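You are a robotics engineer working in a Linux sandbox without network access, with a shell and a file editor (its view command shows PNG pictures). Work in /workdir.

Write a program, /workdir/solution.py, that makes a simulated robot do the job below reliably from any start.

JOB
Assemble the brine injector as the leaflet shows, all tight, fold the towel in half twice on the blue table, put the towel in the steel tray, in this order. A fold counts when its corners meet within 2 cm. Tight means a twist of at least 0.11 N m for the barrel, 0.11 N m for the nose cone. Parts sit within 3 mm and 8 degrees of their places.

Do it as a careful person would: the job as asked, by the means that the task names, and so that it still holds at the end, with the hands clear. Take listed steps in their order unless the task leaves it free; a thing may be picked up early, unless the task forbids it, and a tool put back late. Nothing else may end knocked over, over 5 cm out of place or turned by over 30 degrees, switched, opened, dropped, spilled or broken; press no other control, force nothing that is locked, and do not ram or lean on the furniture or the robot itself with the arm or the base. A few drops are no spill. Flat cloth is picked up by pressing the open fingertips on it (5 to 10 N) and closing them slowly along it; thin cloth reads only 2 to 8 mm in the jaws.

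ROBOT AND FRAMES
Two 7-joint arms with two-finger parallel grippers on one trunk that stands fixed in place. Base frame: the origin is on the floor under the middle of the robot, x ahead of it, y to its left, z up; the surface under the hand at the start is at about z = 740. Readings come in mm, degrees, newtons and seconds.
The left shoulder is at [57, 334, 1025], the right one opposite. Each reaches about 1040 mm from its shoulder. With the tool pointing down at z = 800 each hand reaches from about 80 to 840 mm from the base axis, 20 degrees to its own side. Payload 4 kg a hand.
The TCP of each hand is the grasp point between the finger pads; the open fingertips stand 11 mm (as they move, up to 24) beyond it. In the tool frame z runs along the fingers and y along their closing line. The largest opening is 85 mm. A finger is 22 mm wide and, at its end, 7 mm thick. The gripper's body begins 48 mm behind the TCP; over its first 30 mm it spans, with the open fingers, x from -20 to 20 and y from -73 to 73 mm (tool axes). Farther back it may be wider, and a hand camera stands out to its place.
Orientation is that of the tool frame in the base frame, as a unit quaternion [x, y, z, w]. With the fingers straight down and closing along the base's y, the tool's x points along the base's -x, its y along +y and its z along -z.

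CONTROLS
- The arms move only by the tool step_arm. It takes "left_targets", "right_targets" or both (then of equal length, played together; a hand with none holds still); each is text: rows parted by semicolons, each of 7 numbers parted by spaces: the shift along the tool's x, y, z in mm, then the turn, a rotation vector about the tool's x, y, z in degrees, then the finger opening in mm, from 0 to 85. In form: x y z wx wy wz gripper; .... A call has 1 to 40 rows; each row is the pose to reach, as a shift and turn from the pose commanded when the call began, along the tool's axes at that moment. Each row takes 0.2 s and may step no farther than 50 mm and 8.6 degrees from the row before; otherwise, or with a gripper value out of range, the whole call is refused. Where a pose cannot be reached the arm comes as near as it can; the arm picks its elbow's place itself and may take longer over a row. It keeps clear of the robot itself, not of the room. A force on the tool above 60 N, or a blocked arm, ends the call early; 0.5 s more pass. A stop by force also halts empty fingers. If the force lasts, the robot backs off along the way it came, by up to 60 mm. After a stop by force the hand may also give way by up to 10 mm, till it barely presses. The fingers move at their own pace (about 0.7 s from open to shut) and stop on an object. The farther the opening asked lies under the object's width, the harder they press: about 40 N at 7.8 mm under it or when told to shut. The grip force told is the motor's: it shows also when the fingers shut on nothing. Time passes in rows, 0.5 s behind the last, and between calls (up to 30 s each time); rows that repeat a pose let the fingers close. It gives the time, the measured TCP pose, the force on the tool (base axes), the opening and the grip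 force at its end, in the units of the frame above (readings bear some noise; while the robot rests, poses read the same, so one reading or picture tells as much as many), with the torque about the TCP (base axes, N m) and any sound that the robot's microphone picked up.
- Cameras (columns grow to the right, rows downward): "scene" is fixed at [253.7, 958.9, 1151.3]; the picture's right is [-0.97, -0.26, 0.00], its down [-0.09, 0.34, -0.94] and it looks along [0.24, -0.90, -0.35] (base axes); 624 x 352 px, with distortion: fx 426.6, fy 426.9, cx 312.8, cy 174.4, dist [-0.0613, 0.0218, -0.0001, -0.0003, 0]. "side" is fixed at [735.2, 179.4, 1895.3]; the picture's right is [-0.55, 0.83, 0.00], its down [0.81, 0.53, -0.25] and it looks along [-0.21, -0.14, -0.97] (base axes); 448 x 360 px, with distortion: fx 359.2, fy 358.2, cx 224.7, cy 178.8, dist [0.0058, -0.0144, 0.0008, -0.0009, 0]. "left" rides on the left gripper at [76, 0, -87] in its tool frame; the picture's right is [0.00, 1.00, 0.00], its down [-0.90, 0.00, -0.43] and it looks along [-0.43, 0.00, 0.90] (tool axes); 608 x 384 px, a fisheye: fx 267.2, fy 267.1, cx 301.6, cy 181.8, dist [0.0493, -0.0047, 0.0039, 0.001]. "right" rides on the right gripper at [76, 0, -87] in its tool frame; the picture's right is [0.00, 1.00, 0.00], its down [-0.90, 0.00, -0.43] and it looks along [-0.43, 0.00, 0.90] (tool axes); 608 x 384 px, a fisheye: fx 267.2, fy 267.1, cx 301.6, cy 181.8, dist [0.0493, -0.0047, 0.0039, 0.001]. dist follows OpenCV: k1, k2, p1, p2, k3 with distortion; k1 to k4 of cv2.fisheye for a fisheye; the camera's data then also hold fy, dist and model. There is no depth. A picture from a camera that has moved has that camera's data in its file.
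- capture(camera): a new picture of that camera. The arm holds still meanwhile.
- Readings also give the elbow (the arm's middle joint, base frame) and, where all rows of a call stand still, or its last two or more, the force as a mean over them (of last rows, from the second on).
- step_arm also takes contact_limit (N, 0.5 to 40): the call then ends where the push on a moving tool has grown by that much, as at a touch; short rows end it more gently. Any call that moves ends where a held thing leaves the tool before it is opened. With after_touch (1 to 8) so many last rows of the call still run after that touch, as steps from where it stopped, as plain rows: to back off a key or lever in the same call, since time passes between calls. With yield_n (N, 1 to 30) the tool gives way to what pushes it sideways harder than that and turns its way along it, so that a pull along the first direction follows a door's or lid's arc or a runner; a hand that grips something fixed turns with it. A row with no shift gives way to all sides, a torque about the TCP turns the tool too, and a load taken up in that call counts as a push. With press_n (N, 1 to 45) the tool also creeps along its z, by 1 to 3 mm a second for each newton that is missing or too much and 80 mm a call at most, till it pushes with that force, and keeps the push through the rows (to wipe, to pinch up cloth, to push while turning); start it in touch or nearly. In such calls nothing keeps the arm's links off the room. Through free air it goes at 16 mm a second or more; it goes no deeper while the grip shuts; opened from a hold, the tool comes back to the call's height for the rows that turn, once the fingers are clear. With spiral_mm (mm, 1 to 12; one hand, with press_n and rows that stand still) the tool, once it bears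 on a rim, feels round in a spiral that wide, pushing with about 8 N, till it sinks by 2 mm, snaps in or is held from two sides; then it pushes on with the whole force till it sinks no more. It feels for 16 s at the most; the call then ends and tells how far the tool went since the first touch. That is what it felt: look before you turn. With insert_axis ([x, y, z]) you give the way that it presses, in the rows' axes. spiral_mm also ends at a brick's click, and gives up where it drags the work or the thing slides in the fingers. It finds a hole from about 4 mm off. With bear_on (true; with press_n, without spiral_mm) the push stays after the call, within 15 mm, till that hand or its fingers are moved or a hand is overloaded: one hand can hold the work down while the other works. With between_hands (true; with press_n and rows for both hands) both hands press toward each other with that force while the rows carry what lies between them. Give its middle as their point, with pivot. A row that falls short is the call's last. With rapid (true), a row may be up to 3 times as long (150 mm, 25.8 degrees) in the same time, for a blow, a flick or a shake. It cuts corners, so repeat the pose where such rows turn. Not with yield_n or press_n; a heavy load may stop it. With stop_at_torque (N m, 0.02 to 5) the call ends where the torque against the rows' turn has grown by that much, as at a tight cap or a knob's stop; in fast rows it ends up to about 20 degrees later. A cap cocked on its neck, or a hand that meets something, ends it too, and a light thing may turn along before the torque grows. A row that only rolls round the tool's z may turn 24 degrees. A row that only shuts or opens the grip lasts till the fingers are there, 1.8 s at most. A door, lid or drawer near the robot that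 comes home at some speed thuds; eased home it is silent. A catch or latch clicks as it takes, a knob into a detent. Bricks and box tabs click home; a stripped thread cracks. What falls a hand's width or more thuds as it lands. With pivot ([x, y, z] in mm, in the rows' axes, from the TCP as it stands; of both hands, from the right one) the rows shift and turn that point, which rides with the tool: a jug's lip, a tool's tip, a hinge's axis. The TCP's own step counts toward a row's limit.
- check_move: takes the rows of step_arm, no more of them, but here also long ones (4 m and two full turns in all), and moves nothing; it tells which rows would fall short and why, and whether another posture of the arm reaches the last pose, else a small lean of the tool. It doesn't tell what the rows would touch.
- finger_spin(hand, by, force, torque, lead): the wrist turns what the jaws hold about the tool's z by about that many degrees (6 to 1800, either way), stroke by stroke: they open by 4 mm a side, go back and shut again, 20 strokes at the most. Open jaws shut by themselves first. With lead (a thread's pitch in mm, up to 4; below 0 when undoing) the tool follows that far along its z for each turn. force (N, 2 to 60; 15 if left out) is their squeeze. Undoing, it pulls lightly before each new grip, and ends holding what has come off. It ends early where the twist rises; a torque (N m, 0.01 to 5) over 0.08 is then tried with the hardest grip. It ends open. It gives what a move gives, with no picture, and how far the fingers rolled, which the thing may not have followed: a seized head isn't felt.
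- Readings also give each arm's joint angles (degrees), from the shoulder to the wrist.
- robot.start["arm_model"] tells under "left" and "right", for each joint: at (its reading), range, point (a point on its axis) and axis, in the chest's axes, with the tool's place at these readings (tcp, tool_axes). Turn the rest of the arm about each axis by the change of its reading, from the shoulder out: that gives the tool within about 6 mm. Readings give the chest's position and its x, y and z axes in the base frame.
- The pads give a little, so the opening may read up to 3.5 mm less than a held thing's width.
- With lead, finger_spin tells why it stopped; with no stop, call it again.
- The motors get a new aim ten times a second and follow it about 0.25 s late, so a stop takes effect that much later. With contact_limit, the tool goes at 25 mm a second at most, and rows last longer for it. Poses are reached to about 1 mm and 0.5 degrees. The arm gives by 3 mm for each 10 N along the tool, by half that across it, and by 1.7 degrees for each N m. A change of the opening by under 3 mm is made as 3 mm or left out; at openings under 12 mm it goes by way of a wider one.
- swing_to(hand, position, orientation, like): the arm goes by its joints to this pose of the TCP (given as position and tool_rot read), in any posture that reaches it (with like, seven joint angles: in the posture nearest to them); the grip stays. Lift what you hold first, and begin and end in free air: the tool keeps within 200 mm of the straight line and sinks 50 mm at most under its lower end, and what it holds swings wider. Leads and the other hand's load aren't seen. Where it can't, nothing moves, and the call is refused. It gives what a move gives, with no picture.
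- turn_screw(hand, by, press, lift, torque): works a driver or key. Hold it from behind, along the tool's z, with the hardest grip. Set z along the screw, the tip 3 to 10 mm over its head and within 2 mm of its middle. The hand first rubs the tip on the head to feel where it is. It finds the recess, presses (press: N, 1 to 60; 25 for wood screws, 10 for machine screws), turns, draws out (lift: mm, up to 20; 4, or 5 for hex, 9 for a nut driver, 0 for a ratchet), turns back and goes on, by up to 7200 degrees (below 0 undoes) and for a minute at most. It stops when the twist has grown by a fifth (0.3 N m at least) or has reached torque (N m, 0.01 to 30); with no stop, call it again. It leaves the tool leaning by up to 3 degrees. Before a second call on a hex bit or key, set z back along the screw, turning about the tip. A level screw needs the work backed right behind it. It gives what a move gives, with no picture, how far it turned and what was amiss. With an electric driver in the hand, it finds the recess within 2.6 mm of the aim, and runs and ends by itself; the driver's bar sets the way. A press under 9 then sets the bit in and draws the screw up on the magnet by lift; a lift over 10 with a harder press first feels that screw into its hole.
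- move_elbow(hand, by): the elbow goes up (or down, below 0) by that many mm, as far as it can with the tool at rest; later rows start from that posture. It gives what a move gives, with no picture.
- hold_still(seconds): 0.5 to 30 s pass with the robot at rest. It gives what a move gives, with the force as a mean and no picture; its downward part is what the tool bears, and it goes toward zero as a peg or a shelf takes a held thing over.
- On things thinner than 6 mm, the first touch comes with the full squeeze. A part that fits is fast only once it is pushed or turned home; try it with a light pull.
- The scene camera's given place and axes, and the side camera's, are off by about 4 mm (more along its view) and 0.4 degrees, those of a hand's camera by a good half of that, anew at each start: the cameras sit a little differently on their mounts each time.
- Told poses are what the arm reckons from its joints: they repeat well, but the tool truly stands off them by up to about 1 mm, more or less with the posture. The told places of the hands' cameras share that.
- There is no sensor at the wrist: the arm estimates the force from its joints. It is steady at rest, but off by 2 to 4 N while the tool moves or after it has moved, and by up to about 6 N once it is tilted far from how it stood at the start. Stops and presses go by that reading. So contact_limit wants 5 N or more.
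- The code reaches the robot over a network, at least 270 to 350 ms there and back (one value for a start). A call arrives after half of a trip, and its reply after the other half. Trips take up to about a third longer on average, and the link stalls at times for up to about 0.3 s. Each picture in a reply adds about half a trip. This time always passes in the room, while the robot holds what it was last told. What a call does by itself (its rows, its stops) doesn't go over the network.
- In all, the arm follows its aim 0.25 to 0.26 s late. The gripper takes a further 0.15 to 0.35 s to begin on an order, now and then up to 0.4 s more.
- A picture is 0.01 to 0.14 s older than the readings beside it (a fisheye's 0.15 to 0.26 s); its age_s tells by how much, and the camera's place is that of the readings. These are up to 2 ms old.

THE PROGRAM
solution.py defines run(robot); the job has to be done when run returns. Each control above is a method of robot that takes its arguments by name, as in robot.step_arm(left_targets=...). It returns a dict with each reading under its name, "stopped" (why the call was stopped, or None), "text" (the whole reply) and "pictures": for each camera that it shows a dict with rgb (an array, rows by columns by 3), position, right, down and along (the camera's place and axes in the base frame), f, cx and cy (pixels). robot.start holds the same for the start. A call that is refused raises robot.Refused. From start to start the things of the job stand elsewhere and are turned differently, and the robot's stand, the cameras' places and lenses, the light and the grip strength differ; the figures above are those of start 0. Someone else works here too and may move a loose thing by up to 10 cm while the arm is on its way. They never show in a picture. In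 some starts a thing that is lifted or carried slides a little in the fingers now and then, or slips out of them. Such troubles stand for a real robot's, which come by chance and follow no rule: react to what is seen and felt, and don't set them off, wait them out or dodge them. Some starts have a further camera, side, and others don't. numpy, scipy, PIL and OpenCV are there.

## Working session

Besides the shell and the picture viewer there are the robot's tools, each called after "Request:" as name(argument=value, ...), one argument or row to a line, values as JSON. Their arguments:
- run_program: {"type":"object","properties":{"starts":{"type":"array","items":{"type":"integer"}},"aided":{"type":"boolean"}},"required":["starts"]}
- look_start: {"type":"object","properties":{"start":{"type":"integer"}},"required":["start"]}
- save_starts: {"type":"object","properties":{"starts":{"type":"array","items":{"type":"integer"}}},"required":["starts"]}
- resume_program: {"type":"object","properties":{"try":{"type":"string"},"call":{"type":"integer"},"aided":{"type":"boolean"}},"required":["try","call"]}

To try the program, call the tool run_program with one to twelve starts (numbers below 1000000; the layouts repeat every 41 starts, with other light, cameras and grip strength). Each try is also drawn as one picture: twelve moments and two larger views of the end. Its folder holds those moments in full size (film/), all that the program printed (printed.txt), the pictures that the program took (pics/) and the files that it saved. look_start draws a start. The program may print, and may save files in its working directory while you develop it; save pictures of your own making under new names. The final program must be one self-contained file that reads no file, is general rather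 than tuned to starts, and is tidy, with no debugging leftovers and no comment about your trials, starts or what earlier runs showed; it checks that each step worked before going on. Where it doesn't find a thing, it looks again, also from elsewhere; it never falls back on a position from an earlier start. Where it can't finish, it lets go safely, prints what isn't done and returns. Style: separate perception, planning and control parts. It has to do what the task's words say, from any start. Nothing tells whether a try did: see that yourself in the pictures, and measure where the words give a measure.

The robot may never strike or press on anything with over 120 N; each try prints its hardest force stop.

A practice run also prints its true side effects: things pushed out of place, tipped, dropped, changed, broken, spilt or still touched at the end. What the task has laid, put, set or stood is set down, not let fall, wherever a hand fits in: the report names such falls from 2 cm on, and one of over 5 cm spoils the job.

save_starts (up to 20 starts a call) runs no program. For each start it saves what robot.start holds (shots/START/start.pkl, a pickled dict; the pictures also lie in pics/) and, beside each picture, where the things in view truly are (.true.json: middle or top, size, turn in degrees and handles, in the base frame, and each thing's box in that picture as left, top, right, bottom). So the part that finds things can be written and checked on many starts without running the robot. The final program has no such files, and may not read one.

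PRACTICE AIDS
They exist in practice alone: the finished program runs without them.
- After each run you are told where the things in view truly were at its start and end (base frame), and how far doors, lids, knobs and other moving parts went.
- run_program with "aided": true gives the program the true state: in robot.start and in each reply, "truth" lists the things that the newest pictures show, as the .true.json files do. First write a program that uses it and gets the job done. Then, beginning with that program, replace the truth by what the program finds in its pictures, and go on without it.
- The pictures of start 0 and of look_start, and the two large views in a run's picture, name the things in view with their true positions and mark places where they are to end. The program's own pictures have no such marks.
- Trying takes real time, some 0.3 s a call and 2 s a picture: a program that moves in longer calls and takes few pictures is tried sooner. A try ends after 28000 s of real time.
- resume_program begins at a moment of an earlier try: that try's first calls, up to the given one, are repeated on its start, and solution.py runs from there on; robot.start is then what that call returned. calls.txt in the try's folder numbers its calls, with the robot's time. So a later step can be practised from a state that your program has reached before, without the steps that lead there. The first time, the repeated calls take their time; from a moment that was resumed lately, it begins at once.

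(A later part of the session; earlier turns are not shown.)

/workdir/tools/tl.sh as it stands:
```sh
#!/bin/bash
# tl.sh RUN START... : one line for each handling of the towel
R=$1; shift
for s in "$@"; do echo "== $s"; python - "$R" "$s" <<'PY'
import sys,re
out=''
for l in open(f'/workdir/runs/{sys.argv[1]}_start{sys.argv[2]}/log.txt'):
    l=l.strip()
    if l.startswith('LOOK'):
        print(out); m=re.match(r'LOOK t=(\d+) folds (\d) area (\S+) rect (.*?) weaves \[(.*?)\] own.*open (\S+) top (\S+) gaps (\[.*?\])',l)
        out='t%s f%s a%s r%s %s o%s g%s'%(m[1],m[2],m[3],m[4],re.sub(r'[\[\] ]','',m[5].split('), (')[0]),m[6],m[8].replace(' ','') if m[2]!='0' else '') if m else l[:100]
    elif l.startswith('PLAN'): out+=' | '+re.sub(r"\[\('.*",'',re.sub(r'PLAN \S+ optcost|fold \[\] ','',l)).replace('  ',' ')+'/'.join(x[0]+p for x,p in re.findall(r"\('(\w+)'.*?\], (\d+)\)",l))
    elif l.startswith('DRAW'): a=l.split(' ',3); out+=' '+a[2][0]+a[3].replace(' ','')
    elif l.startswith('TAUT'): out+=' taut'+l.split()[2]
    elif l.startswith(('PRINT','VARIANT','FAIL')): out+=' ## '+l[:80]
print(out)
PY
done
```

Request:
run_program(
  starts=[2,22,32,40,7,38,18,63,48,79,12,5],
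  aided=true,
)

```text
start 2: the program did not end by itself; ended at 156 s after 52 calls; force stops 0; side effects: in towel is still touched; picture: runs/016_start2/film.png
truly, at the start (base frame, mm): plunger middle [650.0, 300.0, 809.0], turned -96.0 degrees; dose collar middle [528.0, 257.0, 757.0], turned 54.0 degrees; return spring middle [806.0, 366.0, 754.0], turned 94.0 degrees; winged cap middle [379.0, 475.0, 747.0], turned 78.0 degrees; piston middle [396.0, 198.0, 749.0], turned -34.0 degrees; barrel middle [596.0, 417.0, 757.0], turned 133.0 degrees; nose cone middle [408.0, 297.0, 766.0], turned 35.0 degrees; needle middle [582.0, 273.0, 781.0], turned -96.0 degrees; needle guard middle [571.0, 189.0, 759.0], turned 9.0 degrees; wide nozzle middle [498.0, 387.0, 751.0], turned 119.0 degrees; towel middle [525.0, -96.0, 760.0], its own corners [[520.0, -44.0, 742.0], [625.0, -146.0, 743.0], [541.0, -140.0, 795.0], [400.0, -54.0, 743.0]], 27% lying open; blue table top [680.0, -75.0, 740.0], turned -90.0 degrees; tray top [520.0, -422.0, 744.0], turned -103.0 degrees; drying board middle [526.0, 312.0, 755.0], turned -96.0 degrees; leaflet middle [785.0, -38.0, 873.0], turned -105.0 degrees
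truly, at the end (base frame, mm): plunger middle [650.0, 300.0, 809.0], turned -96.0 degrees; dose collar middle [528.0, 257.0, 757.0], turned 54.0 degrees; return spring middle [806.0, 366.0, 754.0], turned 94.0 degrees; winged cap middle [379.0, 475.0, 747.0], turned 78.0 degrees; piston middle [396.0, 198.0, 749.0], turned -34.0 degrees; barrel middle [596.0, 417.0, 757.0], turned 133.0 degrees; nose cone middle [408.0, 297.0, 766.0], turned 35.0 degrees; needle middle [582.0, 273.0, 781.0], turned -96.0 degrees; needle guard middle [571.0, 189.0, 759.0], turned 9.0 degrees; wide nozzle middle [498.0, 387.0, 751.0], turned 119.0 degrees; towel middle [488.0, -100.0, 742.0], its own corners [[348.0, -280.0, 746.0], [347.0, 77.0, 741.0], [580.0, 75.0, 744.0], [582.0, -276.0, 743.0]], 87% lying open; blue table top [680.0, -75.0, 740.0], turned -90.0 degrees; tray top [520.0, -422.0, 744.0], turned -103.0 degrees; steel tray middle [520.0, -422.0, 752.0], turned -103.0 degrees; leaflet middle [785.0, -38.0, 873.0], turned -105.0 degrees; drying board middle [526.0, 312.0, 755.0], turned -96.0 degrees

start 22: the program ran to its end; ended at 508 s after 125 calls; force stops 0; side effects: in towel is still touched; picture: runs/016_start22/film.png
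truly, at the start (base frame, mm): plunger middle [715.0, 320.0, 809.0], turned -90.0 degrees; dose collar middle [464.0, 424.0, 747.0], turned -110.0 degrees; return spring middle [395.0, 281.0, 754.0], turned -19.0 degrees; winged cap middle [789.0, 470.0, 747.0], turned -94.0 degrees; piston middle [460.0, 347.0, 759.0], turned 88.0 degrees; barrel middle [429.0, 212.0, 756.0], turned -19.0 degrees; nose cone middle [596.0, 152.0, 763.0], turned -87.0 degrees; needle middle [650.0, 287.0, 781.0], turned -90.0 degrees; needle guard middle [545.0, 412.0, 747.0], turned -53.0 degrees; wide nozzle middle [779.0, 288.0, 747.0], turned -153.0 degrees; towel middle [564.0, -115.0, 759.0], its own corners [[568.0, -46.0, 748.0], [674.0, -169.0, 741.0], [567.0, -161.0, 801.0], [441.0, -77.0, 743.0]], 29% lying open; blue table top [730.0, -75.0, 740.0], turned -90.0 degrees; tray top [676.0, -450.0, 744.0], turned -105.0 degrees; drying board middle [590.0, 320.0, 755.0], turned -90.0 degrees; steel tray middle [676.0, -450.0, 752.0], turned -105.0 degrees; leaflet middle [838.0, 31.0, 873.0], turned -91.0 degrees
truly, at the end (base frame, mm): plunger middle [715.0, 320.0, 809.0], turned -90.0 degrees; dose collar middle [464.0, 424.0, 747.0], turned -110.0 degrees; return spring middle [395.0, 281.0, 754.0], turned -19.0 degrees; winged cap middle [789.0, 470.0, 747.0], turned -94.0 degrees; piston middle [460.0, 347.0, 759.0], turned 88.0 degrees; barrel middle [429.0, 212.0, 756.0], turned -19.0 degrees; nose cone middle [596.0, 152.0, 763.0], turned -87.0 degrees; needle middle [650.0, 287.0, 781.0], turned -90.0 degrees; needle guard middle [545.0, 412.0, 747.0], turned -53.0 degrees; wide nozzle middle [779.0, 288.0, 747.0], turned -153.0 degrees; towel middle [538.0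, -131.0, 743.0], its own corners [[686.0, -52.0, 746.0], [678.0, -64.0, 757.0], [401.0, -46.0, 743.0], [390.0, -51.0, 742.0]], 48% lying open; blue table top [730.0, -75.0, 740.0], turned -90.0 degrees; tray top [676.0, -450.0, 744.0], turned -105.0 degrees; steel tray middle [676.0, -450.0, 752.0], turned -105.0 degrees; leaflet middle [838.0, 31.0, 873.0], turned -91.0 degrees; drying board middle [590.0, 320.0, 755.0], turned -90.0 degrees
time up

start 32: the program ran to its end; ended at 505 s after 123 calls; force stops 0; side effects: in towel is still touched; picture: runs/016_start32/film.png
truly, at the start (base frame, mm): plunger middle [715.0, 320.0, 809.0], turned -90.0 degrees; dose collar middle [433.0, 219.0, 747.0], turned -30.0 degrees; return spring middle [757.0, 471.0, 754.0], turned -175.0 degrees; winged cap middle [499.0, 167.0, 747.0], turned 58.0 degrees; piston middle [810.0, 233.0, 749.0], turned -20.0 degrees; barrel middle [837.0, 422.0, 757.0], turned -135.0 degrees; nose cone middle [531.0, 408.0, 756.0], turned -88.0 degrees; needle middle [650.0, 287.0, 781.0], turned -90.0 degrees; needle guard middle [728.0, 421.0, 747.0], turned -49.0 degrees; wide nozzle middle [548.0, 304.0, 757.0], turned 21.0 degrees; towel middle [568.0, -129.0, 757.0], its own corners [[587.0, -81.0, 741.0], [639.0, -197.0, 748.0], [557.0, -155.0, 795.0], [485.0, -13.0, 745.0]], 29% lying open; blue table top [730.0, -75.0, 740.0], turned -90.0 degrees; tray top [573.0, -376.0, 744.0], turned -98.0 degrees; drying board middle [590.0, 320.0, 755.0], turned -90.0 degrees; steel tray middle [573.0, -376.0, 752.0], turned -98.0 degrees
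truly, at the end (base frame, mm): plunger middle [715.0, 320.0, 809.0], turned -90.0 degrees; dose collar middle [433.0, 219.0, 747.0], turned -30.0 degrees; return spring middle [757.0, 471.0, 754.0], turned -175.0 degrees; winged cap middle [499.0, 167.0, 747.0], turned 58.0 degrees; piston middle [810.0, 233.0, 749.0], turned -20.0 degrees; barrel middle [837.0, 422.0, 757.0], turned -135.0 degrees; nose cone middle [531.0, 408.0, 756.0], turned -88.0 degrees; needle middle [650.0, 287.0, 781.0], turned -90.0 degrees; needle guard middle [728.0, 421.0, 747.0], turned -49.0 degrees; wide nozzle middle [548.0, 304.0, 757.0], turned 21.0 degrees; towel middle [358.0, -86.0, 864.0], its own corners [[379.0, -236.0, 799.0], [350.0, -228.0, 784.0], [343.0, 64.0, 780.0], [374.0, 47.0, 778.0]], 10% lying open; blue table top [730.0, -75.0, 740.0], turned -90.0 degrees; tray top [581.0, -380.0, 744.0], turned -99.0 degrees; steel tray middle [581.0, -380.0, 752.0], turned -99.0 degrees; drying board middle [590.0, 320.0, 755.0], turned -90.0 degrees
time up

start 40: the program ran to its end; ended at 508 s after 135 calls; force stops 0; side effects: in towel is still touched; picture: runs/016_start40/film.png
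truly, at the start (base frame, mm): plunger middle [715.0, 320.0, 809.0], turned -90.0 degrees; dose collar middle [681.0, 423.0, 747.0], turned -32.0 degrees; return spring middle [749.0, 212.0, 754.0], turned -153.0 degrees; winged cap middle [434.0, 491.0, 747.0], turned -85.0 degrees; piston middle [627.0, 463.0, 749.0], turned -171.0 degrees; barrel middle [439.0, 173.0, 756.0], turned 24.0 degrees; nose cone middle [516.0, 427.0, 756.0], turned 55.0 degrees; needle middle [650.0, 287.0, 781.0], turned -90.0 degrees; needle guard middle [438.0, 216.0, 747.0], turned -107.0 degrees; wide nozzle middle [777.0, 365.0, 747.0], turned 64.0 degrees; towel middle [559.0, -154.0, 758.0], its own corners [[570.0, -99.0, 743.0], [666.0, -157.0, 778.0], [572.0, -191.0, 789.0], [439.0, -90.0, 743.0]], 28% lying open; blue table top [730.0, -75.0, 740.0], turned -90.0 degrees; tray top [592.0, -382.0, 744.0], turned -102.0 degrees; drying board middle [590.0, 320.0, 755.0], turned -90.0 degrees
truly, at the end (base frame, mm): plunger middle [715.0, 320.0, 809.0], turned -90.0 degrees; dose collar middle [681.0, 423.0, 747.0], turned -32.0 degrees; return spring middle [749.0, 212.0, 754.0], turned -153.0 degrees; winged cap middle [434.0, 491.0, 747.0], turned -85.0 degrees; piston middle [627.0, 463.0, 749.0], turned -171.0 degrees; barrel middle [439.0, 173.0, 756.0], turned 24.0 degrees; nose cone middle [516.0, 427.0, 756.0], turned 55.0 degrees; needle middle [650.0, 287.0, 781.0], turned -90.0 degrees; needle guard middle [438.0, 216.0, 747.0], turned -107.0 degrees; wide nozzle middle [777.0, 365.0, 747.0], turned 64.0 degrees; towel middle [576.0, -83.0, 743.0], its own corners [[701.0, -227.0, 748.0], [411.0, -233.0, 741.0], [401.0, 62.0, 746.0], [695.0, 65.0, 742.0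]], 86% lying open; blue table top [730.0, -75.0, 740.0], turned -90.0 degrees; tray top [592.0, -382.0, 744.0], turned -102.0 degrees; leaflet middle [910.0, -15.0, 873.0], turned -101.0 degrees; steel tray middle [592.0, -382.0, 752.0], turned -102.0 degrees; drying board middle [590.0, 320.0, 755.0], turned -90.0 degrees
time up

start 7: the program ran to its end; ended at 504 s after 132 calls; force stops 0; side effects: in towel is still touched; picture: runs/016_start7/film.png
truly, at the start (base frame, mm): plunger middle [762.0, 447.0, 809.0], turned -80.0 degrees; dose collar middle [620.0, 544.0, 747.0], turned -168.0 degrees; return spring middle [539.0, 464.0, 764.0], turned -61.0 degrees; winged cap middle [544.0, 224.0, 747.0], turned 17.0 degrees; piston middle [443.0, 242.0, 749.0], turned 37.0 degrees; barrel middle [399.0, 459.0, 756.0], turned 81.0 degrees; nose cone middle [589.0, 372.0, 766.0], turned -24.0 degrees; needle middle [704.0, 404.0, 781.0], turned -80.0 degrees; needle guard middle [521.0, 412.0, 757.0], turned 84.0 degrees; wide nozzle middle [811.0, 431.0, 747.0], turned -112.0 degrees; towel middle [587.0, 17.0, 759.0], its own corners [[602.0, 77.0, 743.0], [671.0, -45.0, 751.0], [540.0, -7.0, 806.0], [481.0, 109.0, 744.0]], 31% lying open; blue table top [730.0, 25.0, 740.0], turned -90.0 degrees; tray top [563.0, -287.0, 744.0], turned -115.0 degrees; drying board middle [639.0, 426.0, 755.0], turned -80.0 degrees
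truly, at the end (base frame, mm): plunger middle [762.0, 447.0, 809.0], turned -80.0 degrees; dose collar middle [620.0, 544.0, 747.0], turned -168.0 degrees; return spring middle [539.0, 464.0, 764.0], turned -61.0 degrees; winged cap middle [544.0, 224.0, 747.0], turned 17.0 degrees; piston middle [443.0, 242.0, 749.0], turned 37.0 degrees; barrel middle [399.0, 459.0, 756.0], turned 81.0 degrees; nose cone middle [589.0, 372.0, 766.0], turned -24.0 degrees; needle middle [704.0, 404.0, 781.0], turned -80.0 degrees; needle guard middle [521.0, 412.0, 757.0], turned 84.0 degrees; wide nozzle middle [811.0, 431.0, 747.0], turned -112.0 degrees; towel middle [641.0, 7.0, 746.0], its own corners [[666.0, -99.0, 755.0], [677.0, 178.0, 754.0], [612.0, 68.0, 741.0], [519.0, -116.0, 741.0]], 59% lying open; blue table top [730.0, 25.0, 740.0], turned -90.0 degrees; tray top [563.0, -287.0, 744.0], turned -115.0 degrees; steel tray middle [563.0, -287.0, 752.0], turned -115.0 degrees; leaflet middle [878.0, 49.0, 873.0], turned -101.0 degrees; drying board middle [639.0, 426.0, 755.0], turned -80.0 degrees
time up

start 38: the simulator could not run this start; take another

start 18: the simulator could not run this start; take another

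start 63: the program ran to its end; ended at 505 s after 126 calls; force stops 0; side effects: in towel is still touched; picture: runs/016_start63/film.png
truly, at the start (base frame, mm): plunger middle [715.0, 320.0, 809.0], turned -90.0 degrees; dose collar middle [464.0, 424.0, 747.0], turned -110.0 degrees; return spring middle [395.0, 281.0, 754.0], turned -19.0 degrees; winged cap middle [789.0, 470.0, 747.0], turned -94.0 degrees; piston middle [460.0, 347.0, 759.0], turned 88.0 degrees; barrel middle [429.0, 212.0, 756.0], turned -19.0 degrees; nose cone middle [596.0, 152.0, 763.0], turned -87.0 degrees; needle middle [650.0, 287.0, 781.0], turned -90.0 degrees; needle guard middle [545.0, 412.0, 747.0], turned -53.0 degrees; wide nozzle middle [779.0, 288.0, 747.0], turned -153.0 degrees; towel middle [564.0, -115.0, 759.0], its own corners [[568.0, -46.0, 748.0], [674.0, -169.0, 741.0], [567.0, -161.0, 801.0], [441.0, -77.0, 743.0]], 29% lying open; blue table top [730.0, -75.0, 740.0], turned -90.0 degrees; tray top [676.0, -450.0, 744.0], turned -105.0 degrees; drying board middle [590.0, 320.0, 755.0], turned -90.0 degrees
truly, at the end (base frame, mm): plunger middle [715.0, 320.0, 809.0], turned -90.0 degrees; dose collar middle [464.0, 424.0, 747.0], turned -110.0 degrees; return spring middle [395.0, 281.0, 754.0], turned -19.0 degrees; winged cap middle [789.0, 470.0, 747.0], turned -94.0 degrees; piston middle [460.0, 347.0, 759.0], turned 88.0 degrees; barrel middle [429.0, 212.0, 756.0], turned -19.0 degrees; nose cone middle [596.0, 152.0, 763.0], turned -87.0 degrees; needle middle [650.0, 287.0, 781.0], turned -90.0 degrees; needle guard middle [545.0, 412.0, 747.0], turned -53.0 degrees; wide nozzle middle [779.0, 288.0, 747.0],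 turned -153.0 degrees; towel middle [644.0, -86.0, 748.0], its own corners [[672.0, 1.0, 769.0], [750.0, -229.0, 743.0], [670.0, -7.0, 745.0], [498.0, -56.0, 748.0]], 32% lying open; blue table top [730.0, -75.0, 740.0], turned -90.0 degrees; tray top [676.0, -450.0, 744.0], turned -105.0 degrees; leaflet middle [838.0, 31.0, 873.0], turned -91.0 degrees; drying board middle [590.0, 320.0, 755.0], turned -90.0 degrees; steel tray middle [676.0, -450.0, 752.0], turned -105.0 degrees
time up

start 48: the program ran to its end; ended at 506 s after 116 calls; force stops 0; side effects: in towel is still touched; picture: runs/016_start48/film.png
truly, at the start (base frame, mm): plunger middle [762.0, 447.0, 809.0], turned -80.0 degrees; dose collar middle [620.0, 544.0, 747.0], turned -168.0 degrees; return spring middle [539.0, 464.0, 764.0], turned -61.0 degrees; winged cap middle [544.0, 224.0, 747.0], turned 17.0 degrees; piston middle [443.0, 242.0, 749.0], turned 37.0 degrees; barrel middle [399.0, 459.0, 756.0], turned 81.0 degrees; nose cone middle [589.0, 372.0, 766.0], turned -24.0 degrees; needle middle [704.0, 404.0, 781.0], turned -80.0 degrees; needle guard middle [521.0, 413.0, 757.0], turned 84.0 degrees; wide nozzle middle [811.0, 431.0, 747.0], turned -112.0 degrees; towel middle [587.0, 17.0, 759.0], its own corners [[602.0, 77.0, 743.0], [671.0, -45.0, 751.0], [540.0, -7.0, 806.0], [481.0, 109.0, 744.0]], 31% lying open; blue table top [730.0, 25.0, 740.0], turned -90.0 degrees; tray top [563.0, -287.0, 744.0], turned -115.0 degrees; drying board middle [639.0, 426.0, 755.0], turned -80.0 degrees; steel tray middle [563.0, -287.0, 752.0], turned -115.0 degrees
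truly, at the end (base frame, mm): plunger middle [762.0, 447.0, 809.0], turned -80.0 degrees; dose collar middle [620.0, 544.0, 747.0], turned -168.0 degrees; return spring middle [539.0, 464.0, 764.0], turned -61.0 degrees; winged cap middle [544.0, 224.0, 747.0], turned 17.0 degrees; piston middle [443.0, 242.0, 749.0], turned 37.0 degrees; barrel middle [399.0, 459.0, 756.0], turned 81.0 degrees; nose cone middle [589.0, 372.0, 766.0], turned -24.0 degrees; needle middle [704.0, 404.0, 781.0], turned -80.0 degrees; needle guard middle [521.0, 413.0, 757.0], turned 84.0 degrees; wide nozzle middle [811.0, 431.0, 747.0], turned -112.0 degrees; towel middle [548.0, 25.0, 747.0], its own corners [[664.0, -147.0, 758.0], [666.0, 199.0, 756.0], [406.0, 202.0, 743.0], [415.0, -149.0, 742.0]], 88% lying open; blue table top [730.0, 25.0, 740.0], turned -90.0 degrees; tray top [563.0, -287.0, 744.0], turned -115.0 degrees; steel tray middle [563.0, -287.0, 752.0], turned -115.0 degrees; leaflet middle [878.0, 49.0, 873.0], turned -101.0 degrees; drying board middle [639.0, 426.0, 755.0], turned -80.0 degrees
time up

start 79: the program ran to its end; ended at 503 s after 143 calls; force stops 0; side effects: none; picture: runs/016_start79/film.png
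truly, at the start (base frame, mm): plunger middle [665.0, 320.0, 809.0], turned -90.0 degrees; dose collar middle [724.0, 344.0, 747.0], turned -104.0 degrees; return spring middle [433.0, 300.0, 764.0], turned -101.0 degrees; winged cap middle [511.0, 145.0, 747.0], turned -88.0 degrees; piston middle [463.0, 445.0, 749.0], turned 53.0 degrees; barrel middle [431.0, 175.0, 756.0], turned 49.0 degrees; nose cone middle [444.0, 111.0, 756.0], turned -132.0 degrees; needle middle [600.0, 287.0, 781.0], turned -90.0 degrees; needle guard middle [457.0, 360.0, 757.0], turned 81.0 degrees; wide nozzle middle [628.0, 421.0, 747.0], turned 103.0 degrees; towel middle [522.0, -133.0, 760.0], its own corners [[553.0, -83.0, 744.0], [608.0, -177.0, 752.0], [527.0, -188.0, 805.0], [440.0, -9.0, 743.0]], 32% lying open; blue table top [680.0, -75.0, 740.0], turned -90.0 degrees; tray top [522.0, -474.0, 744.0], turned -71.0 degrees; drying board middle [540.0, 320.0, 755.0], turned -90.0 degrees
truly, at the end (base frame, mm): plunger middle [665.0, 320.0, 809.0], turned -90.0 degrees; dose collar middle [724.0, 344.0, 747.0], turned -104.0 degrees; return spring middle [433.0, 300.0, 764.0], turned -101.0 degrees; winged cap middle [511.0, 145.0, 747.0], turned -88.0 degrees; piston middle [463.0, 445.0, 749.0], turned 53.0 degrees; barrel middle [431.0, 175.0, 756.0], turned 49.0 degrees; nose cone middle [444.0, 111.0, 756.0], turned -132.0 degrees; needle middle [600.0, 287.0, 781.0], turned -90.0 degrees; needle guard middle [457.0, 360.0, 757.0], turned 81.0 degrees; wide nozzle middle [628.0, 421.0, 747.0], turned 103.0 degrees; towel middle [562.0, -139.0, 742.0], its own corners [[386.0, -281.0, 741.0], [688.0, -280.0, 760.0], [689.0, 4.0, 746.0], [401.0, 14.0, 741.0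]], 90% lying open; blue table top [680.0, -75.0, 740.0], turned -90.0 degrees; tray top [522.0, -474.0, 744.0], turned -71.0 degrees; steel tray middle [522.0, -474.0, 752.0], turned -71.0 degrees; leaflet middle [851.0, -91.0, 873.0], turned -77.0 degrees; drying board middle [540.0, 320.0, 755.0], turned -90.0 degrees
time up

start 12: the simulator could not run this start; take another

start 5: the program ran to its end; ended at 506 s after 129 calls; force stops 0; side effects: in towel is still touched; picture: runs/016_start5/film.png
truly, at the start (base frame, mm): plunger middle [565.0, 270.0, 809.0], turned -90.0 degrees; dose collar middle [349.0, 239.0, 757.0], turned 46.0 degrees; return spring middle [453.0, 401.0, 754.0], turned -169.0 degrees; winged cap middle [387.0, -23.0, 747.0], turned -133.0 degrees; piston middle [345.0, 432.0, 749.0], turned -40.0 degrees; barrel middle [252.0, 370.0, 756.0], turned 109.0 degrees; nose cone middle [380.0, 137.0, 756.0], turned 85.0 degrees; needle middle [500.0, 237.0, 781.0], turned -90.0 degrees; needle guard middle [377.0, 84.0, 747.0], turned 58.0 degrees; wide nozzle middle [423.0, 400.0, 747.0], turned 10.0 degrees; towel middle [469.0, -171.0, 759.0], its own corners [[486.0, -116.0, 743.0], [555.0, -183.0, 756.0], [480.0, -217.0, 796.0], [361.0, -81.0, 743.0]], 30% lying open; blue table top [580.0, -125.0, 740.0], turned -90.0 degrees; tray top [546.0, -422.0, 744.0], turned -111.0 degrees; drying board middle [440.0, 270.0, 755.0], turned -90.0 degrees; leaflet middle [725.0, 62.0, 873.0], turned -87.0 degrees; steel tray middle [546.0, -422.0, 752.0], turned -111.0 degrees
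truly, at the end (base frame, mm): plunger middle [565.0, 270.0, 809.0], turned -90.0 degrees; dose collar middle [349.0, 239.0, 757.0], turned 46.0 degrees; return spring middle [453.0, 401.0, 754.0], turned -169.0 degrees; winged cap middle [386.0, -38.0, 747.0], turned -94.0 degrees; piston middle [345.0, 432.0, 749.0], turned -40.0 degrees; barrel middle [252.0, 370.0, 756.0], turned 109.0 degrees; nose cone middle [380.0, 137.0, 756.0], turned 85.0 degrees; needle middle [500.0, 237.0, 781.0], turned -90.0 degrees; needle guard middle [377.0, 84.0, 747.0], turned 58.0 degrees; wide nozzle middle [423.0, 400.0, 747.0], turned 10.0 degrees; towel middle [499.0, -145.0, 744.0], its own corners [[365.0, 16.0, 741.0], [392.0, -251.0, 740.0], [590.0, -253.0, 755.0], [576.0, 26.0, 743.0]], 70% lying open; blue table top [580.0, -125.0, 740.0], turned -90.0 degrees; tray top [546.0, -422.0, 744.0], turned -111.0 degrees; steel tray middle [546.0, -422.0, 752.0], turned -111.0 degrees; leaflet middle [725.0, 62.0, 873.0], turned -87.0 degrees
time up
```

```bash
cd /workdir && free -m && ls runs | grep 016 && tail -5 runs/016_start2/log.txt; tail -20 runs/016_start2/printed.txt; tail -3 runs/016_start2/calls.txt | cut -c1-300; for s in 38 18 12; do echo == $s; ls runs/016_start$s 2>/dev/null | head; tail -3 runs/016_start$s/log.txt | cut -c1-300; done
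```

```text
               total        used        free      shared  buff/cache   available
Mem:            3984         388        3440          13         384        3595
Swap:              0           0           0
016_start12
016_start18
016_start2
016_start22
016_start32
016_start38
016_start40
016_start48
016_start5
016_start63
016_start7
016_start79
  #49 step_arm t=142.5 l [378.8  71.6 765.8] F[-2.  -1.4  7.7] w2.3 r [ 392.6 -229.2  765.5] F[-1.5  1.3  7.4] w2.3 {'press_n': 7} rows 17 q2  
  #50 step_arm t=144.3 l [378.4  73.2 801.1] F[ 0.1 -0.7 -2.8] w2.3 r [ 391.2 -229.8  802.3] F[-1.6  0.8  0.4] w2.3  rows 5 q7  
DRAW 2 True [2.3, 2.3]
  #51 step_arm t=148.8 l [ 181.9   51.3 1045.4] F[0.9 0.7 0.1] w2.3 r [ 180.2 -254.  1044.9] F[-0.8 -1.1 -0.4] w2.3  rows 18 q56  
DRAW 3 True [2.3, 2.3]
50 144.3 s step_arm
51 148.8 s step_arm
52 155.8 s step_arm
== 38
log.txt
pics
printed.txt
solution.py
start.pkl
v001_left_.pkl
v002_right_.pkl
v003_right_inspect0.pkl
v004_left_pre.pkl
v005_right_inspect0.pkl
  #89 step_arm t=347.3 l [ 469.9  202.5 1059.8] F[-0.9  0.9 -0.5] w32.4 r [ 516.5 -149.5 1101.5] F[-0.4  0.5 -1.4] w85.2  rows 13 q62  
  #90 v014_right_inspect0.pkl
LOOK t=347 folds 0 area 0.91 rect 312 299 0 weaves [(42, [6, 7], [[1.0, 0.0], [0.8, 0.8]])] own [[669, -282, 3], [410, -301, 6], [393, -14, 1], [675, -15, 5]] open 0.86 top 21.0 gaps [259, 267, 282, 287, 384, 389] 
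== 18
log.txt
pics
printed.txt
solution.py
start.pkl
v001_left_.pkl
v002_right_.pkl
v003_right_inspect0.pkl
v004_left_pre.pkl
v005_right_inspect0.pkl
TAUT True 309
  #63 step_arm t=197.9 l [ 236.7  107.1 1041.1] F[ 1.1  0.2 -0.5] w2.2 r [ 235.8 -202.9 1041.7] F[-1.5 -0.2  3.3] w1.9  rows 21 q23  
DRAW 3 True [1.9, 2.2]
== 12
log.txt
pics
printed.txt
solution.py
start.pkl
v001_left_.pkl
v002_right_.pkl
v003_right_inspect0.pkl
v004_left_pre.pkl
v005_right_inspect0.pkl
  #95 step_arm t=300.1 l [ 330.7  213.4 1059.3] F[-0.1  0.4 -0.3] w32.3 r [ 356.1 -189.9 1101.2] F[ 0.7 -0.2 -0.8] w85.1  rows 9 q80  
  #96 v014_right_inspect0.pkl
LOOK t=300 folds 0 area 0.89 rect 312 296 0 weaves [(46, [7, 7], [[0.3, 0.9], [0.8, 0.7]])] own [[242, -279, 17], [486, -294, 13], [518, -20, 1], [232, 2, 3]] open 0.84 top 21.0 gaps [244, 276, 281, 286, 378, 390] 
```

```bash
cd /workdir && tools/tl.sh 016 2 22 32 40 7 63 48 79 5 2>&1 | cut -c1-260
```

```text
== 2

t27 f0 a0.29 r214 173 0 (1,1,1,0.0,0.2,0.0,0.0) o0.27 g |  33.8 span -159 drop 305 lean 30 - front -104 way 0 r14/l0 T[2.3,2.9] T[2.3,2.9] taut308 T[2.3,2.9] T[2.3,2.9]
t78 f0 a0.52 r173 294 0 (21,6,6,0.5,0.0,0.8,0.1) o0.5 g |  37.3 span 227 drop 264 lean 0 - front -40 way 0 r0/l0 T[2.3,2.3] T[2.3,2.3] T[2.3,2.3]
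t122 f0 a0.89 r265 344 0 (38,8,5,0.5,0.8,0.9,0.0) o0.87 g |  17.8 span 305 drop 247 lean 0 - front 2 way 0 r0/l0 T[2.3,2.3] T[2.3,2.3]
== 22

t30 f0 a0.31 r208 176 0 (1,1,1,0.1,0.0,0.0,0.0) o0.29 g |  29.4 span -163 drop 305 lean 0 - front 75 way 0 r0/l0 T[2.2,2.2] T[2.2,2.2] taut309 T[2.2,2.2] T[2.2,2.2]
t109 f0 a0.44 r115 97 0 (14,6,4,0.4,0.0,0.6,0.0) o0.42 g |  26.4 span -190 drop 305 lean 0 - front 46 way 0 r0/l14 T[3.0,1.5] T[3.0,1.5] taut241 T[2.2,1.5] T[2.2,1.5]
t163 f0 a0.91 r313 297 0 (47,7,7,0.6,0.1,0.8,0.8) o0.87 g |  0.8 span 251 drop 308 lean 0 FLIP front -1 way 0 r0/l14 T[2.2,2.2] T[2.2,2.2] T[2.2,2.2]
t214 f0 a0.96 r328 299 0 (49,7,7,0.2,0.0,0.9,0.9) o0.93 g |  -19.4 fold [290. 175.] span 257 drop 155 lean 0 - front 0 way 0 r0/l0
t254 f0 a0.94 r323 298 0 (50,8,7,1.0,0.2,0.9,0.9) o0.9 g |  0.5 span 250 drop 308 lean 0 FLIP front 1 way 0 r0/l14 T[3.0,2.2] T[3.0,2.2] T[3.0,2.2]
t353 f0 a0.88 r305 297 0 (40,6,7,1.0,0.0,0.8,0.7) o0.84 g |  -20.0 fold [290. 175.] span 254 drop 155 lean 0 - front -170 way -90 l14/r14 T[3.0,2.2] T[3.0,2.2] T[3.0,2.2]
t443 f1 a0.50 r178 299 7 (21,3,7,0.1,0.5,0.4,0.4) o0.48 g[5,20,293,293,296,296] ## PRINT fold 1  seen True true 17 in 0.00 |  2.0 fold [175. 145.] span 139 drop 110 lean 0 - front -0 way 0 r0/l14
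t481 f1 a0.50 r178 297 6 (21,3,7,1.0,0.2,0.1,0.4) o0.47 g[7,18,287,290,293,296] ## PRINT fold 1  seen True true 14 in 0.00 |  3.2 fold [175. 145.] span 139 drop 110 lean 0 - front -0 way 0 r0/l14 ## PRINT time up
== 32

t28 f0 a0.31 r212 177 0 (2,2,1,0.2,0.0,0.0,0.0) o0.29 g |  27.2 span -155 drop 305 lean 0 - front 44 way 0 r0/l14 T[3.6,2.0] T[3.2,2.0] taut280 T[2.8,2.0] T[3.2,2.0]
t79 f0 a0.41 r127 248 0 (5,2,3,0.5,0.0,0.3,0.0 o0.38 g |  24.3 span -205 drop 305 lean 0 - front -31 way 0 r0/l0 T[1.6,2.0] T[1.6,2.0] taut282 T[1.6,2.0] T[1.6,2.0]
t126 f0 a0.75 r236 345 0 (25,8,4,0.6,0.2,0.9,0.0 o0.69 g |  18.5 span 268 drop 252 lean 30 SPREAD front 167 way 180 l0/r0 T[2.4,2.4] T[2.4,2.4] T[2.4,2.4] T[2.4,2.4]
t177 f0 a0.85 r245 358 0 (48,8,6,0.8,0.8,0.8,1.0) o0.87 g |  8.3 span 306 drop 247 lean 0 SPREAD front 1 way 0 r0/l0 T[2.4,2.4] T[2.4,2.4] T[2.4,2.4] T[2.4,2.4]
t258 f0 a0.86 r243 362 0 (40,8,5,0.1,0.8,1.0,0.0) o0.81 g |  15.7 span 308 drop 247 lean 30 SPREAD front -179 way 180 l0/r0 T[2.4,2.4] T[2.4,2.4] T[2.4,2.4] T[2.4,2.4]
t343 f0 a1.02 r295 358 0 (52,8,7,0.2,1.0,0.3,1.0) o0.97 g |  5.2 fold [290. 175.] span 251 drop 155 lean 0 - front 86 way 60 r0/l14 F[2.4,1.6]
t423 f0 a0.98 r297 348 0 (52,8,7,0.3,1.0,0.6,1.0) o0.95 g |  12.4 span 248 drop 308 lean 0 FLIP front -94 way 0 r14/l0 T[2.8,2.8] T[2.8,2.8] T[2.8,2.8]
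t473 f0 a0.97 r331 302 0 (49,7,7,0.8,0.0,0.9,0.9) o0.92 g |  -14.7 fold [290. 175.] span 258 drop 155 lean 0 - front 1 way 0 r0/l0 T[2.8,2.8] T[2.8,2.8] ## PRINT time up
== 40

t27 f0 a0.30 r201 170 0 (1,1,1,0.2,0.0,0.2,0.0) o0.28 g |  22.0 span -127 drop 305 lean 0 - front 91 way 0 r14/l0 T[3.1,2.4] T[3.1,2.4] taut267 T[2.9,2.4] T[2.9,2.4]
t76 f0 a0.56 r107 187 0 (24,6,6,0.9,0.0,0.8,0.0) o0.54 g |  25.0 span -242 drop 305 lean 0 - front -44 way 0 r0/l0 F[0.0,3.1]
t120 f0 a0.60 r175 285 0 (25,5,6,0.9,0.0,0.6,0.1) o0.58 g |  26.4 span -211 drop 305 lean 0 - front 59 way 0 r0/l0 F[0.0,1.9]
t155 f0 a0.60 r167 282 0 (27,5,7,0.9,0.0,0.7,0.3) o0.58 g |  2.1 span 248 drop 308 lean 0 FLIP front 48 way 0 r0/l0 F[2.4,2.4]
t194 f0 a0.60 r170 286 0 (27,5,7,0.9,0.0,0.7,0.3) o0.58 g |  23.0 span 248 drop 308 lean 0 - front 48 way 0 r14/l0 F[2.4,2.4]
t233 f0 a0.60 r286 170 0 (28,6,7,0.9,0.0,0.6,0.3) o0.58 g |  11.4 span 248 drop 308 lean 0 FLIP front 49 way 60 r26/l26 F[2.4,2.4]
t335 f0 a0.60 r284 169 0 (27,5,7,0.9,0.0,0.7,0.3) o0.58 g |  26.9 span -244 drop 305 lean 30 - front -47 way 0 r0/l0 F[1.9,4.8]
t420 f0 a0.61 r185 271 0 (26,7,7,0.8,0.0,0.7,0.3) o0.58 g |  37.5 span 248 drop 272 lean 30 - front 48 way 0 r0/l0 T[2.9,2.4] T[2.9,2.4] T[2.9,2.4]
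t473 f0 a0.82 r282 296 0 (28,4,7,1.0,0.0,0.6,0.6 o0.77 g |  -2.0 span 249 drop 308 lean 0 FLIP front -0 way 0 r0/l0 T[2.4,2.4] T[2.4,2.4] T[2.4,2.4] ## PRINT time up
== 7

t31 f0 a0.33 r206 178 0  o0.31 g |  36.5 span -159 drop 305 lean 30 - front 51 way 0 r0/l14 T[4.8,2.2] T[4.8,2.2] taut251 T[4.8,2.2] T[5.2,2.2]
t80 f0 a0.38 r194 248 0 (11,6,3,0.2,0.0,0.2,0.0) o0.35 g |  25.2 span -197 drop 305 lean 0 - front -36 way 0 r0/l0 T[4.1,3.0] T[4.1,3.0] taut205 T[4.1,3.0] T[4.1,3.0]
t131 f0 a0.39 r220 161 0 (3,2,2,0.1,0.0,0.0,0.0 o0.36 g |  36.6 span -159 drop 305 lean 0 - front 79 way 0 r14/l0 F[3.7,0.0]
t165 f0 a0.40 r255 176 0 (2,1,2,0.1,0.0,0.0,0.1 o0.37 g |  36.8 span -165 drop 305 lean 0 - front 77 way 0 r14/l0 T[4.1,3.0] T[3.3,2.2] taut146 T[3.3,1.9] T[3.3,1.9]
t286 f0 a0.24 r154 110 0  o0.22 g |  40.4 span -149 drop 305 lean 0 - front -36 way 0 r14/l0 T[1.9,3.7] T[1.9,3.7] taut260 T[1.9,3.7] T[1.9,3.7]
t396 f0 a0.34 r160 216 0 (4,2,2,0.4,0.0,0.3,0.0 o0.35 g |  48.2 span -166 drop 305 lean 0 - front -9 way 0 r14/l0 F[0.0,4.1]
t437 f0 a0.36 r180 224 0 (4,2,2,0.4,0.0,0.3,0.0 o0.36 g |  48.9 span -159 drop 305 lean 0 - front -15 way 0 r14/l0 T[1.9,1.9] T[1.9,1.9] taut278 T[1.9,1.9] T[1.9,1.9]
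t489 f0 a0.63 r224 284 0 (22,6,4,0.5,0.1,0.7,0.0) o0.59 g |  46.8 span 188 drop 280 lean 30 - front -10 way 0 r0/l0 ## PRINT time up
== 63

t29 f0 a0.31 r208 177 0 (1,1,1,0.1,0.0,0.0,0.0) o0.29 g |  37.9 span -149 drop 305 lean 0 - front 84 way 0 r14/l14 T[2.3,2.3] T[2.3,2.3] taut308 T[2.3,2.3] T[2.3,2.3]
t91 f0 a0.50 r171 177 0 (21,6,6,0.9,0.0,0.4,0.1) o0.48 g |  27.7 span -194 drop 305 lean 0 - front 47 way 0 r0/l14 F[1.9,0.8]
t131 f0 a0.48 r182 222 0 (18,6,6,0.1,0.0,0.3,0.0) o0.47 g |  30.2 span -199 drop 305 lean 0 - front 44 way 0 r0/l14 T[1.9,3.4] T[1.9,3.4] taut206 T[1.9,3.4] T[2.3,3.4]
t193 f0 a0.42 r299 187 0 (6,4,3,0.2,0.0,0.0,0.2) o0.4 g |  33.6 span -193 drop 305 lean 0 - front 95 way 0 r0/l14 T[2.3,2.3] T[2.3,2.3] taut200 T[2.3,2.3] T[2.3,2.3]
t322 f0 a0.48 r162 323 0 (18,5,5,0.1,0.5,0.0,0.0) o0.47 g |  46.0 span -299 drop 305 lean 0 - front -39 way 0 r0/l14 T[8.0,6.1] T[7.6,4.6] taut309 T[7.6,4.6] T[7.6,4.6]
t415 f0 a0.41 r181 243 0 (19,5,5,0.8,0.2,0.1,0.0) o0.42 g |  36.7 span -191 drop 305 lean 0 - front 38 way 0 r0/l14 T[2.7,2.7] T[2.7,2.7] taut198 T[2.7,2.7] T[2.7,2.7]
t483 f0 a0.38 r136 258 0 (6,3,3,0.0,0.0,0.3,0.1) o0.37 g |  49.5 span -198 drop 305 lean 0 - front 88 way 0 r0/l14 ## PRINT time up
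== 48

t27 f0 a0.33 r204 176 0  o0.31 g |  35.0 span -158 drop 305 lean 30 - front 51 way 0 r0/l14 T[4.1,2.4] T[3.6,2.4] taut249 T[3.6,2.4] T[3.6,2.4]
t97 f0 a0.39 r201 224 0 (13,6,4,0.2,0.0,0.8,0.1) o0.38 g |  26.2 span -130 drop 305 lean 0 - front 60 way 0 r14/l14 T[3.6,4.3] T[3.6,4.1] taut137 T[3.6,4.1] T[3.6,4.1]
t162 f0 a0.39 r146 186 0 (8,3,4,0.1,0.2,0.0,0.0 o0.37 g |  36.7 span -207 drop 305 lean 0 - front 83 way 0 r26/l0 T[1.9,3.1] T[1.9,3.1] taut249 T[1.9,3.1] T[1.9,3.1]
t286 f0 a0.72 r257 289 0 (23,5,6,0.8,0.0,0.6,0.0 o0.68 g |  32.5 span -208 drop 305 lean 0 - front 86 way 0 r14/l0 F[3.1,0.0]
t389 f0 a0.72 r255 292 0 (23,5,6,0.9,0.0,0.6,0.0 o0.67 g |  26.8 span 212 drop 313 lean 0 SPREAD front -91 way 0 r26/l14 T[2.4,3.6] T[2.4,3.6] T[2.4,3.6] T[2.4,4.1]
t468 f0 a0.93 r358 269 0 (41,8,6,0.7,0.7,1.0,0.0) o0.89 g |  15.4 span 307 drop 247 lean 0 SPREAD front -90 way 0 r14/l14 T[2.4,2.4] T[2.4,2.4] T[2.4,2.4] ## PRINT time up
== 79

t28 f0 a0.34 r211 179 0 (2,1,2,0.2,0.0,0.1,0.0) o0.32 g |  26.6 span -167 drop 305 lean 0 - front 53 way 0 r0/l14 T[3.2,2.4] T[3.2,2.4] taut276 T[3.2,2.4] T[3.2,2.4]
t77 f0 a0.44 r197 249 0 (11,5,3,0.5,0.0,0.4,0.0 o0.42 g |  24.2 span -210 drop 305 lean 30 - front -46 way 0 r0/l14 F[0.0,2.8]
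t111 f0 a0.49 r212 274 0 (14,4,5,0.5,0.0,0.6,0.0) o0.46 g |  25.5 span -213 drop 305 lean 30 - front -51 way 0 r0/l14 F[0.8,2.8]
t140 f0 a0.53 r263 234 0 (16,4,5,0.5,0.0,0.6,0.0) o0.5 g |  25.1 span -215 drop 305 lean 30 - front -60 way 0 r0/l14 F[0.0,3.2]
t175 f0 a0.60 r268 264 0 (19,4,5,0.8,0.0,0.6,0.0 o0.56 g |  29.5 span -216 drop 305 lean 30 - front -66 way 0 r0/l14 F[0.0,3.2]
t214 f0 a0.64 r270 264 0 (25,5,6,0.9,0.0,0.7,0.1) o0.61 g |  27.1 span 212 drop 313 lean 30 - front 27 way 0 r0/l14 T[2.0,2.4] T[2.0,2.4] T[2.0,2.4]
t325 f0 a0.94 r326 296 0 (49,7,7,1.0,0.0,0.9,0.9) o0.91 g |  -3.7 span 248 drop 308 lean 0 FLIP front 2 way 0 r0/l0 T[2.4,2.4] T[2.4,2.4] T[2.4,2.4]
t375 f0 a0.95 r329 298 0 (50,8,7,1.0,0.2,0.9,0.9) o0.9 g |  2.5 span 253 drop 308 lean 0 FLIP front 0 way 0 r0/l0 T[3.2,2.4] T[3.2,2.4] T[3.2,2.4]
t452 f0 a0.96 r329 299 0 (49,7,7,1.0,0.0,0.9,0.9) o0.93 g |  -17.0 fold [290. 175.] span 256 drop 155 lean 0 - front 179 way -120 l0/r14
t495 f0 a0.93 r320 299 0 (49,7,7,1.0,0.0,0.8,0.9) o0.9 g |  -5.3 fold [290. 175.] span 256 drop 155 lean 0 - front -3 way 60 r0/l0 ## PRINT time up
== 5

t27 f0 a0.32 r199 180 0 (1,1,1,0.2,0.0,0.0,0.1 o0.3 g |  35.1 span -146 drop 305 lean 30 - front 67 way 0 r14/l14 T[2.3,2.1] T[2.1,2.1] taut278 T[2.1,2.1] T[2.1,2.1]
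t78 f0 a0.39 r207 208 0 (5,2,3,0.0,0.1,0.3,0.1 o0.37 g |  33.1 span -177 drop 305 lean 30 - front 49 way 0 r14/l0 T[3.1,2.1] T[3.1,2.1] taut228 T[3.1,2.1] T[3.1,2.1]
t124 f0 a0.70 r273 289 0 (30,5,7,0.8,0.0,0.4,0.6) o0.73 g |  27.0 span 248 drop 236 lean 30 SPREAD front -170 way 180 l0/r14 T[2.3,2.1] T[2.1,2.1] T[2.1,2.1] T[2.1,2.1]
t171 f0 a0.70 r246 296 0 (30,5,7,0.2,1.0,0.7,0.4) o0.67 g |  -0.4 span 248 drop 308 lean 30 FLIP front 179 way 180 l0/r14 T[2.3,2.1] T[2.3,2.1] T[2.3,2.1]
t259 f0 a0.88 r316 296 0 (41,7,7,0.3,1.0,0.8,0.7) o0.87 g |  8.8 fold [290. 175.] span 255 drop 155 lean 0 - front -2 way 60 r0/l0
t337 f0 a0.86 r308 298 0 (38,7,7,0.0,1.0,0.7,0.7) o0.85 g |  19.3 fold [290. 175.] span 256 drop 155 lean 0 - front 177 way 180 l0/r14
t414 f0 a0.83 r302 298 0 (40,7,7,0.9,0.8,0.0,0.9) o0.83 g |  14.0 span 248 drop 308 lean 0 FLIP front -91 way 0 r14/l0 T[2.9,2.3] T[2.9,2.3] T[2.9,2.3]
t485 f0 a0.72 r252 311 0 (38,7,6,0.6,0.6,0.7,0.6) o0.74 g |  38.7 span -196 drop 305 lean 30 - front 89 way 0 r0/l14 ## PRINT time up
```

```bash
cd /workdir && for s in 22 32 40 7 63 48 79 5 38 18 12 2; do echo -n "$s: "; grep -h '^PLAN' runs/016_start$s/log.txt | awk '{printf "%s ", $2}'; grep -h '^END\|TIMEUP' runs/016_start$s/log.txt | tr '\n' ' '; echo; done; tools/tl.sh 016 38 18 12 | cut -c1-240; cat tools/tl.sh; cat tools/lv.sh
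```

```text
22: 5.6s 1.2s 0.2s 1.9s 0.2s 1.7s 1.5s 0.6s TIMEUP 
32: 0.7s 0.2s 1.4s 0.2s 1.5s 0.7s 0.7s 2.3s TIMEUP 
40: 0.7s 2.2s 2.0s 0.2s 1.6s 1.6s 1.5s 4.5s 0.2s TIMEUP 
7: 1.7s 0.2s 1.7s 0.8s 0.9s 2.0s 2.0s 2.7s TIMEUP 
63: 12.1s 2.1s 0.2s 0.4s 5.3s 1.9s 1.6s TIMEUP 
48: 2.0s 3.2s 1.6s 2.1s 2.1s 1.2s TIMEUP 
79: 0.5s 0.9s 1.1s 0.5s 2.1s 4.5s 0.3s 0.4s 2.2s 1.1s TIMEUP 
5: 1.6s 0.8s 1.5s 1.7s 2.4s 6.5s 0.5s 2.2s TIMEUP 
38: 0.4s 1.7s 0.5s 0.8s 0.6s 
18: 2.1s 3.3s 5.7s 
12: 3.4s 8.4s 1.8s 1.8s 1.7s 2.2s 
2: 3.4s 2.2s 2.0s 
== 38

t26 f0 a0.34 r212 179 0 (2,1,2,0.2,0.0,0.1,0.0) o0.32 g |  26.7 span -167 drop 305 lean 0 - front 52 way 0 r0/l14 T[2.0,2.4] T[2.0,2.4] taut276 T[2.0,2.4] T[2.0,2.4]
t83 f0 a0.45 r221 224 0 (16,6,4,0.5,0.0,0.8,0.0) o0.43 g |  24.5 span -184 drop 305 lean 0 - front 55 way 0 r0/l14 T[2.4,2.0] T[2.4,2.0] taut199 T[2.4,2.0] T[2.4,2.0]
t131 f0 a0.66 r277 245 0 (16,5,4,0.5,0.0,0.7,0.0) o0.62 g |  26.6 span -250 drop 305 lean 0 - front 63 way 0 r0/l14 T[7.6,2.0] T[7.2,2.0] taut297 T[6.8,2.0] T[6.8,2.0]
t188 f0 a0.43 r128 83 0 (15,5,4,0.6,0.0,0.3,0.1) o0.4 g |  34.0 span -219 drop 305 lean 0 - front -34 way 0 r0/l14 F[0.0,6.0]
t254 f0 a0.43 r194 174 0 (15,4,5,0.6,0.0,0.0,0.1) o0.41 g |  30.7 span -215 drop 305 lean 30 - front -34 way 0 r0/l14 T[1.6,6.4] T[1.6,6.4] taut277 T[1.6,2.4] T[1.6,2.4]
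t347 f0 a0.91 r312 299 0 (42,6,7,1.0,0.0,0.8,0.8) o0.86 g
== 18

t26 f0 a0.27 r158 157 0  o0.24 g |  31.2 span -140 drop 305 lean 30 - front 52 way 0 r14/l14 T[6.7,3.0] T[4.4,3.0] taut258 T[4.1,3.0] T[4.4,3.0]
t79 f0 a0.46 r248 213 0 (15,5,4,0.4,0.1,0.7,0.1) o0.45 g |  24.3 span -215 drop 305 lean 0 - front -41 way 0 r0/l0 T[1.5,2.2] T[1.5,2.2] taut211 T[1.5,2.2] T[1.5,2.2]
t140 f0 a0.60 r233 261 0 (17,5,4,0.6,0.0,0.6,0.0 o0.56 g |  31.7 span -246 drop 305 lean 30 - front 36 way 0 r0/l0 T[1.9,1.9] T[1.9,2.2] taut309 T[1.9,2.2]
== 12

t27 f0 a0.27 r199 161 0  o0.25 g |  30.7 span -127 drop 305 lean 0 - front 78 way 0 r0/l26 |  39.4 span -110 drop 305 lean 30 - front 98 way 0 r26/l0 T[4.0,2.4] T[4.0,2.4] taut200 T[3.5,2.4] T[4.0,2.4]
t100 f0 a0.47 r214 270 0 (14,3,6,0.8,0.1,0.4,0.0) o0.45 g |  15.1 span -191 drop 305 lean 30 - front -149 way 180 l26/r26 F[0.0,2.4]
t153 f0 a0.54 r239 283 0 (13,4,6,0.5,0.0,0.6,0.0) o0.52 g |  19.4 span -211 drop 305 lean 30 - front -143 way 180 l26/r26 T[1.9,1.9] T[1.9,1.9] taut211 T[1.9,1.9] T[1.9,1.9]
t198 f0 a0.95 r340 296 0 (54,8,7,0.6,1.0,0.9,1.0) o0.93 g |  -3.4 span 248 drop 308 lean 30 FLIP front 175 way 180 l14/r26 F[2.4,0.0]
t245 f0 a0.98 r346 298 0 (52,8,7,0.5,1.0,0.9,0.9) o0.93 g |  -0.0 span 248 drop 308 lean 30 FLIP front 178 way 180 l14/r26 T[1.9,2.4] T[1.9,1.9] T[2.4,1.9]
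t300 f0 a0.89 r312 296 0 (46,7,7,0.3,0.9,0.8,0.7) o0.84 g
#!/bin/bash
# tl.sh RUN START... : one line for each handling of the towel
R=$1; shift
for s in "$@"; do echo "== $s"; python - "$R" "$s" <<'PY'
import sys,re
out=''
for l in open(f'/workdir/runs/{sys.argv[1]}_start{sys.argv[2]}/log.txt'):
    l=l.strip()
    if l.startswith('LOOK'):
        print(out); m=re.match(r'LOOK t=(\d+) folds (\d) area (\S+) rect (.*?) weaves \[(.*?)\] own.*open (\S+) top (\S+) gaps (\[.*?\])',l)
        out='t%s f%s a%s r%s %s o%s g%s'%(m[1],m[2],m[3],m[4],re.sub(r'[\[\] ]','',m[5].split('), (')[0]),m[6],m[8].replace(' ','') if m[2]!='0' else '') if m else l[:100]
    elif l.startswith('PLAN'): out+=' | '+re.sub(r"\[\('.*",'',re.sub(r'PLAN \S+ optcost|fold \[\] ','',l)).replace('  ',' ')+'/'.join(x[0]+p for x,p in re.findall(r"\('(\w+)'.*?\], (\d+)\)",l))
    elif l.startswith('DRAW'): a=l.split(' ',3); out+=' '+a[2][0]+a[3].replace(' ','')
    elif l.startswith('TAUT'): out+=' taut'+l.split()[2]
    elif l.startswith(('PRINT','VARIANT','FAIL')): out+=' ## '+l[:80]
print(out)
PY
done
#!/bin/bash
# lv.sh run start [from-regex] [to-regex]: compact log
f=$(printf 'runs/%03d_start%d/log.txt' $1 $2)
sed -n "/${3:-.}/,/${4:-ZZZZ}/p" /workdir/$f | sed -E "s/(left|right) joints allow a turn about the tool's z of: \[[^]]*\]//g; s/: the force on the tool changed by as much as was asked; the commanded pose now lies on the row's line, as far along as the tool got/ TOUCH/; s/step_arm //; s/\{'contact_limit': ([0-9.]+)\}/cl\1/; s/ +/ /g"
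```

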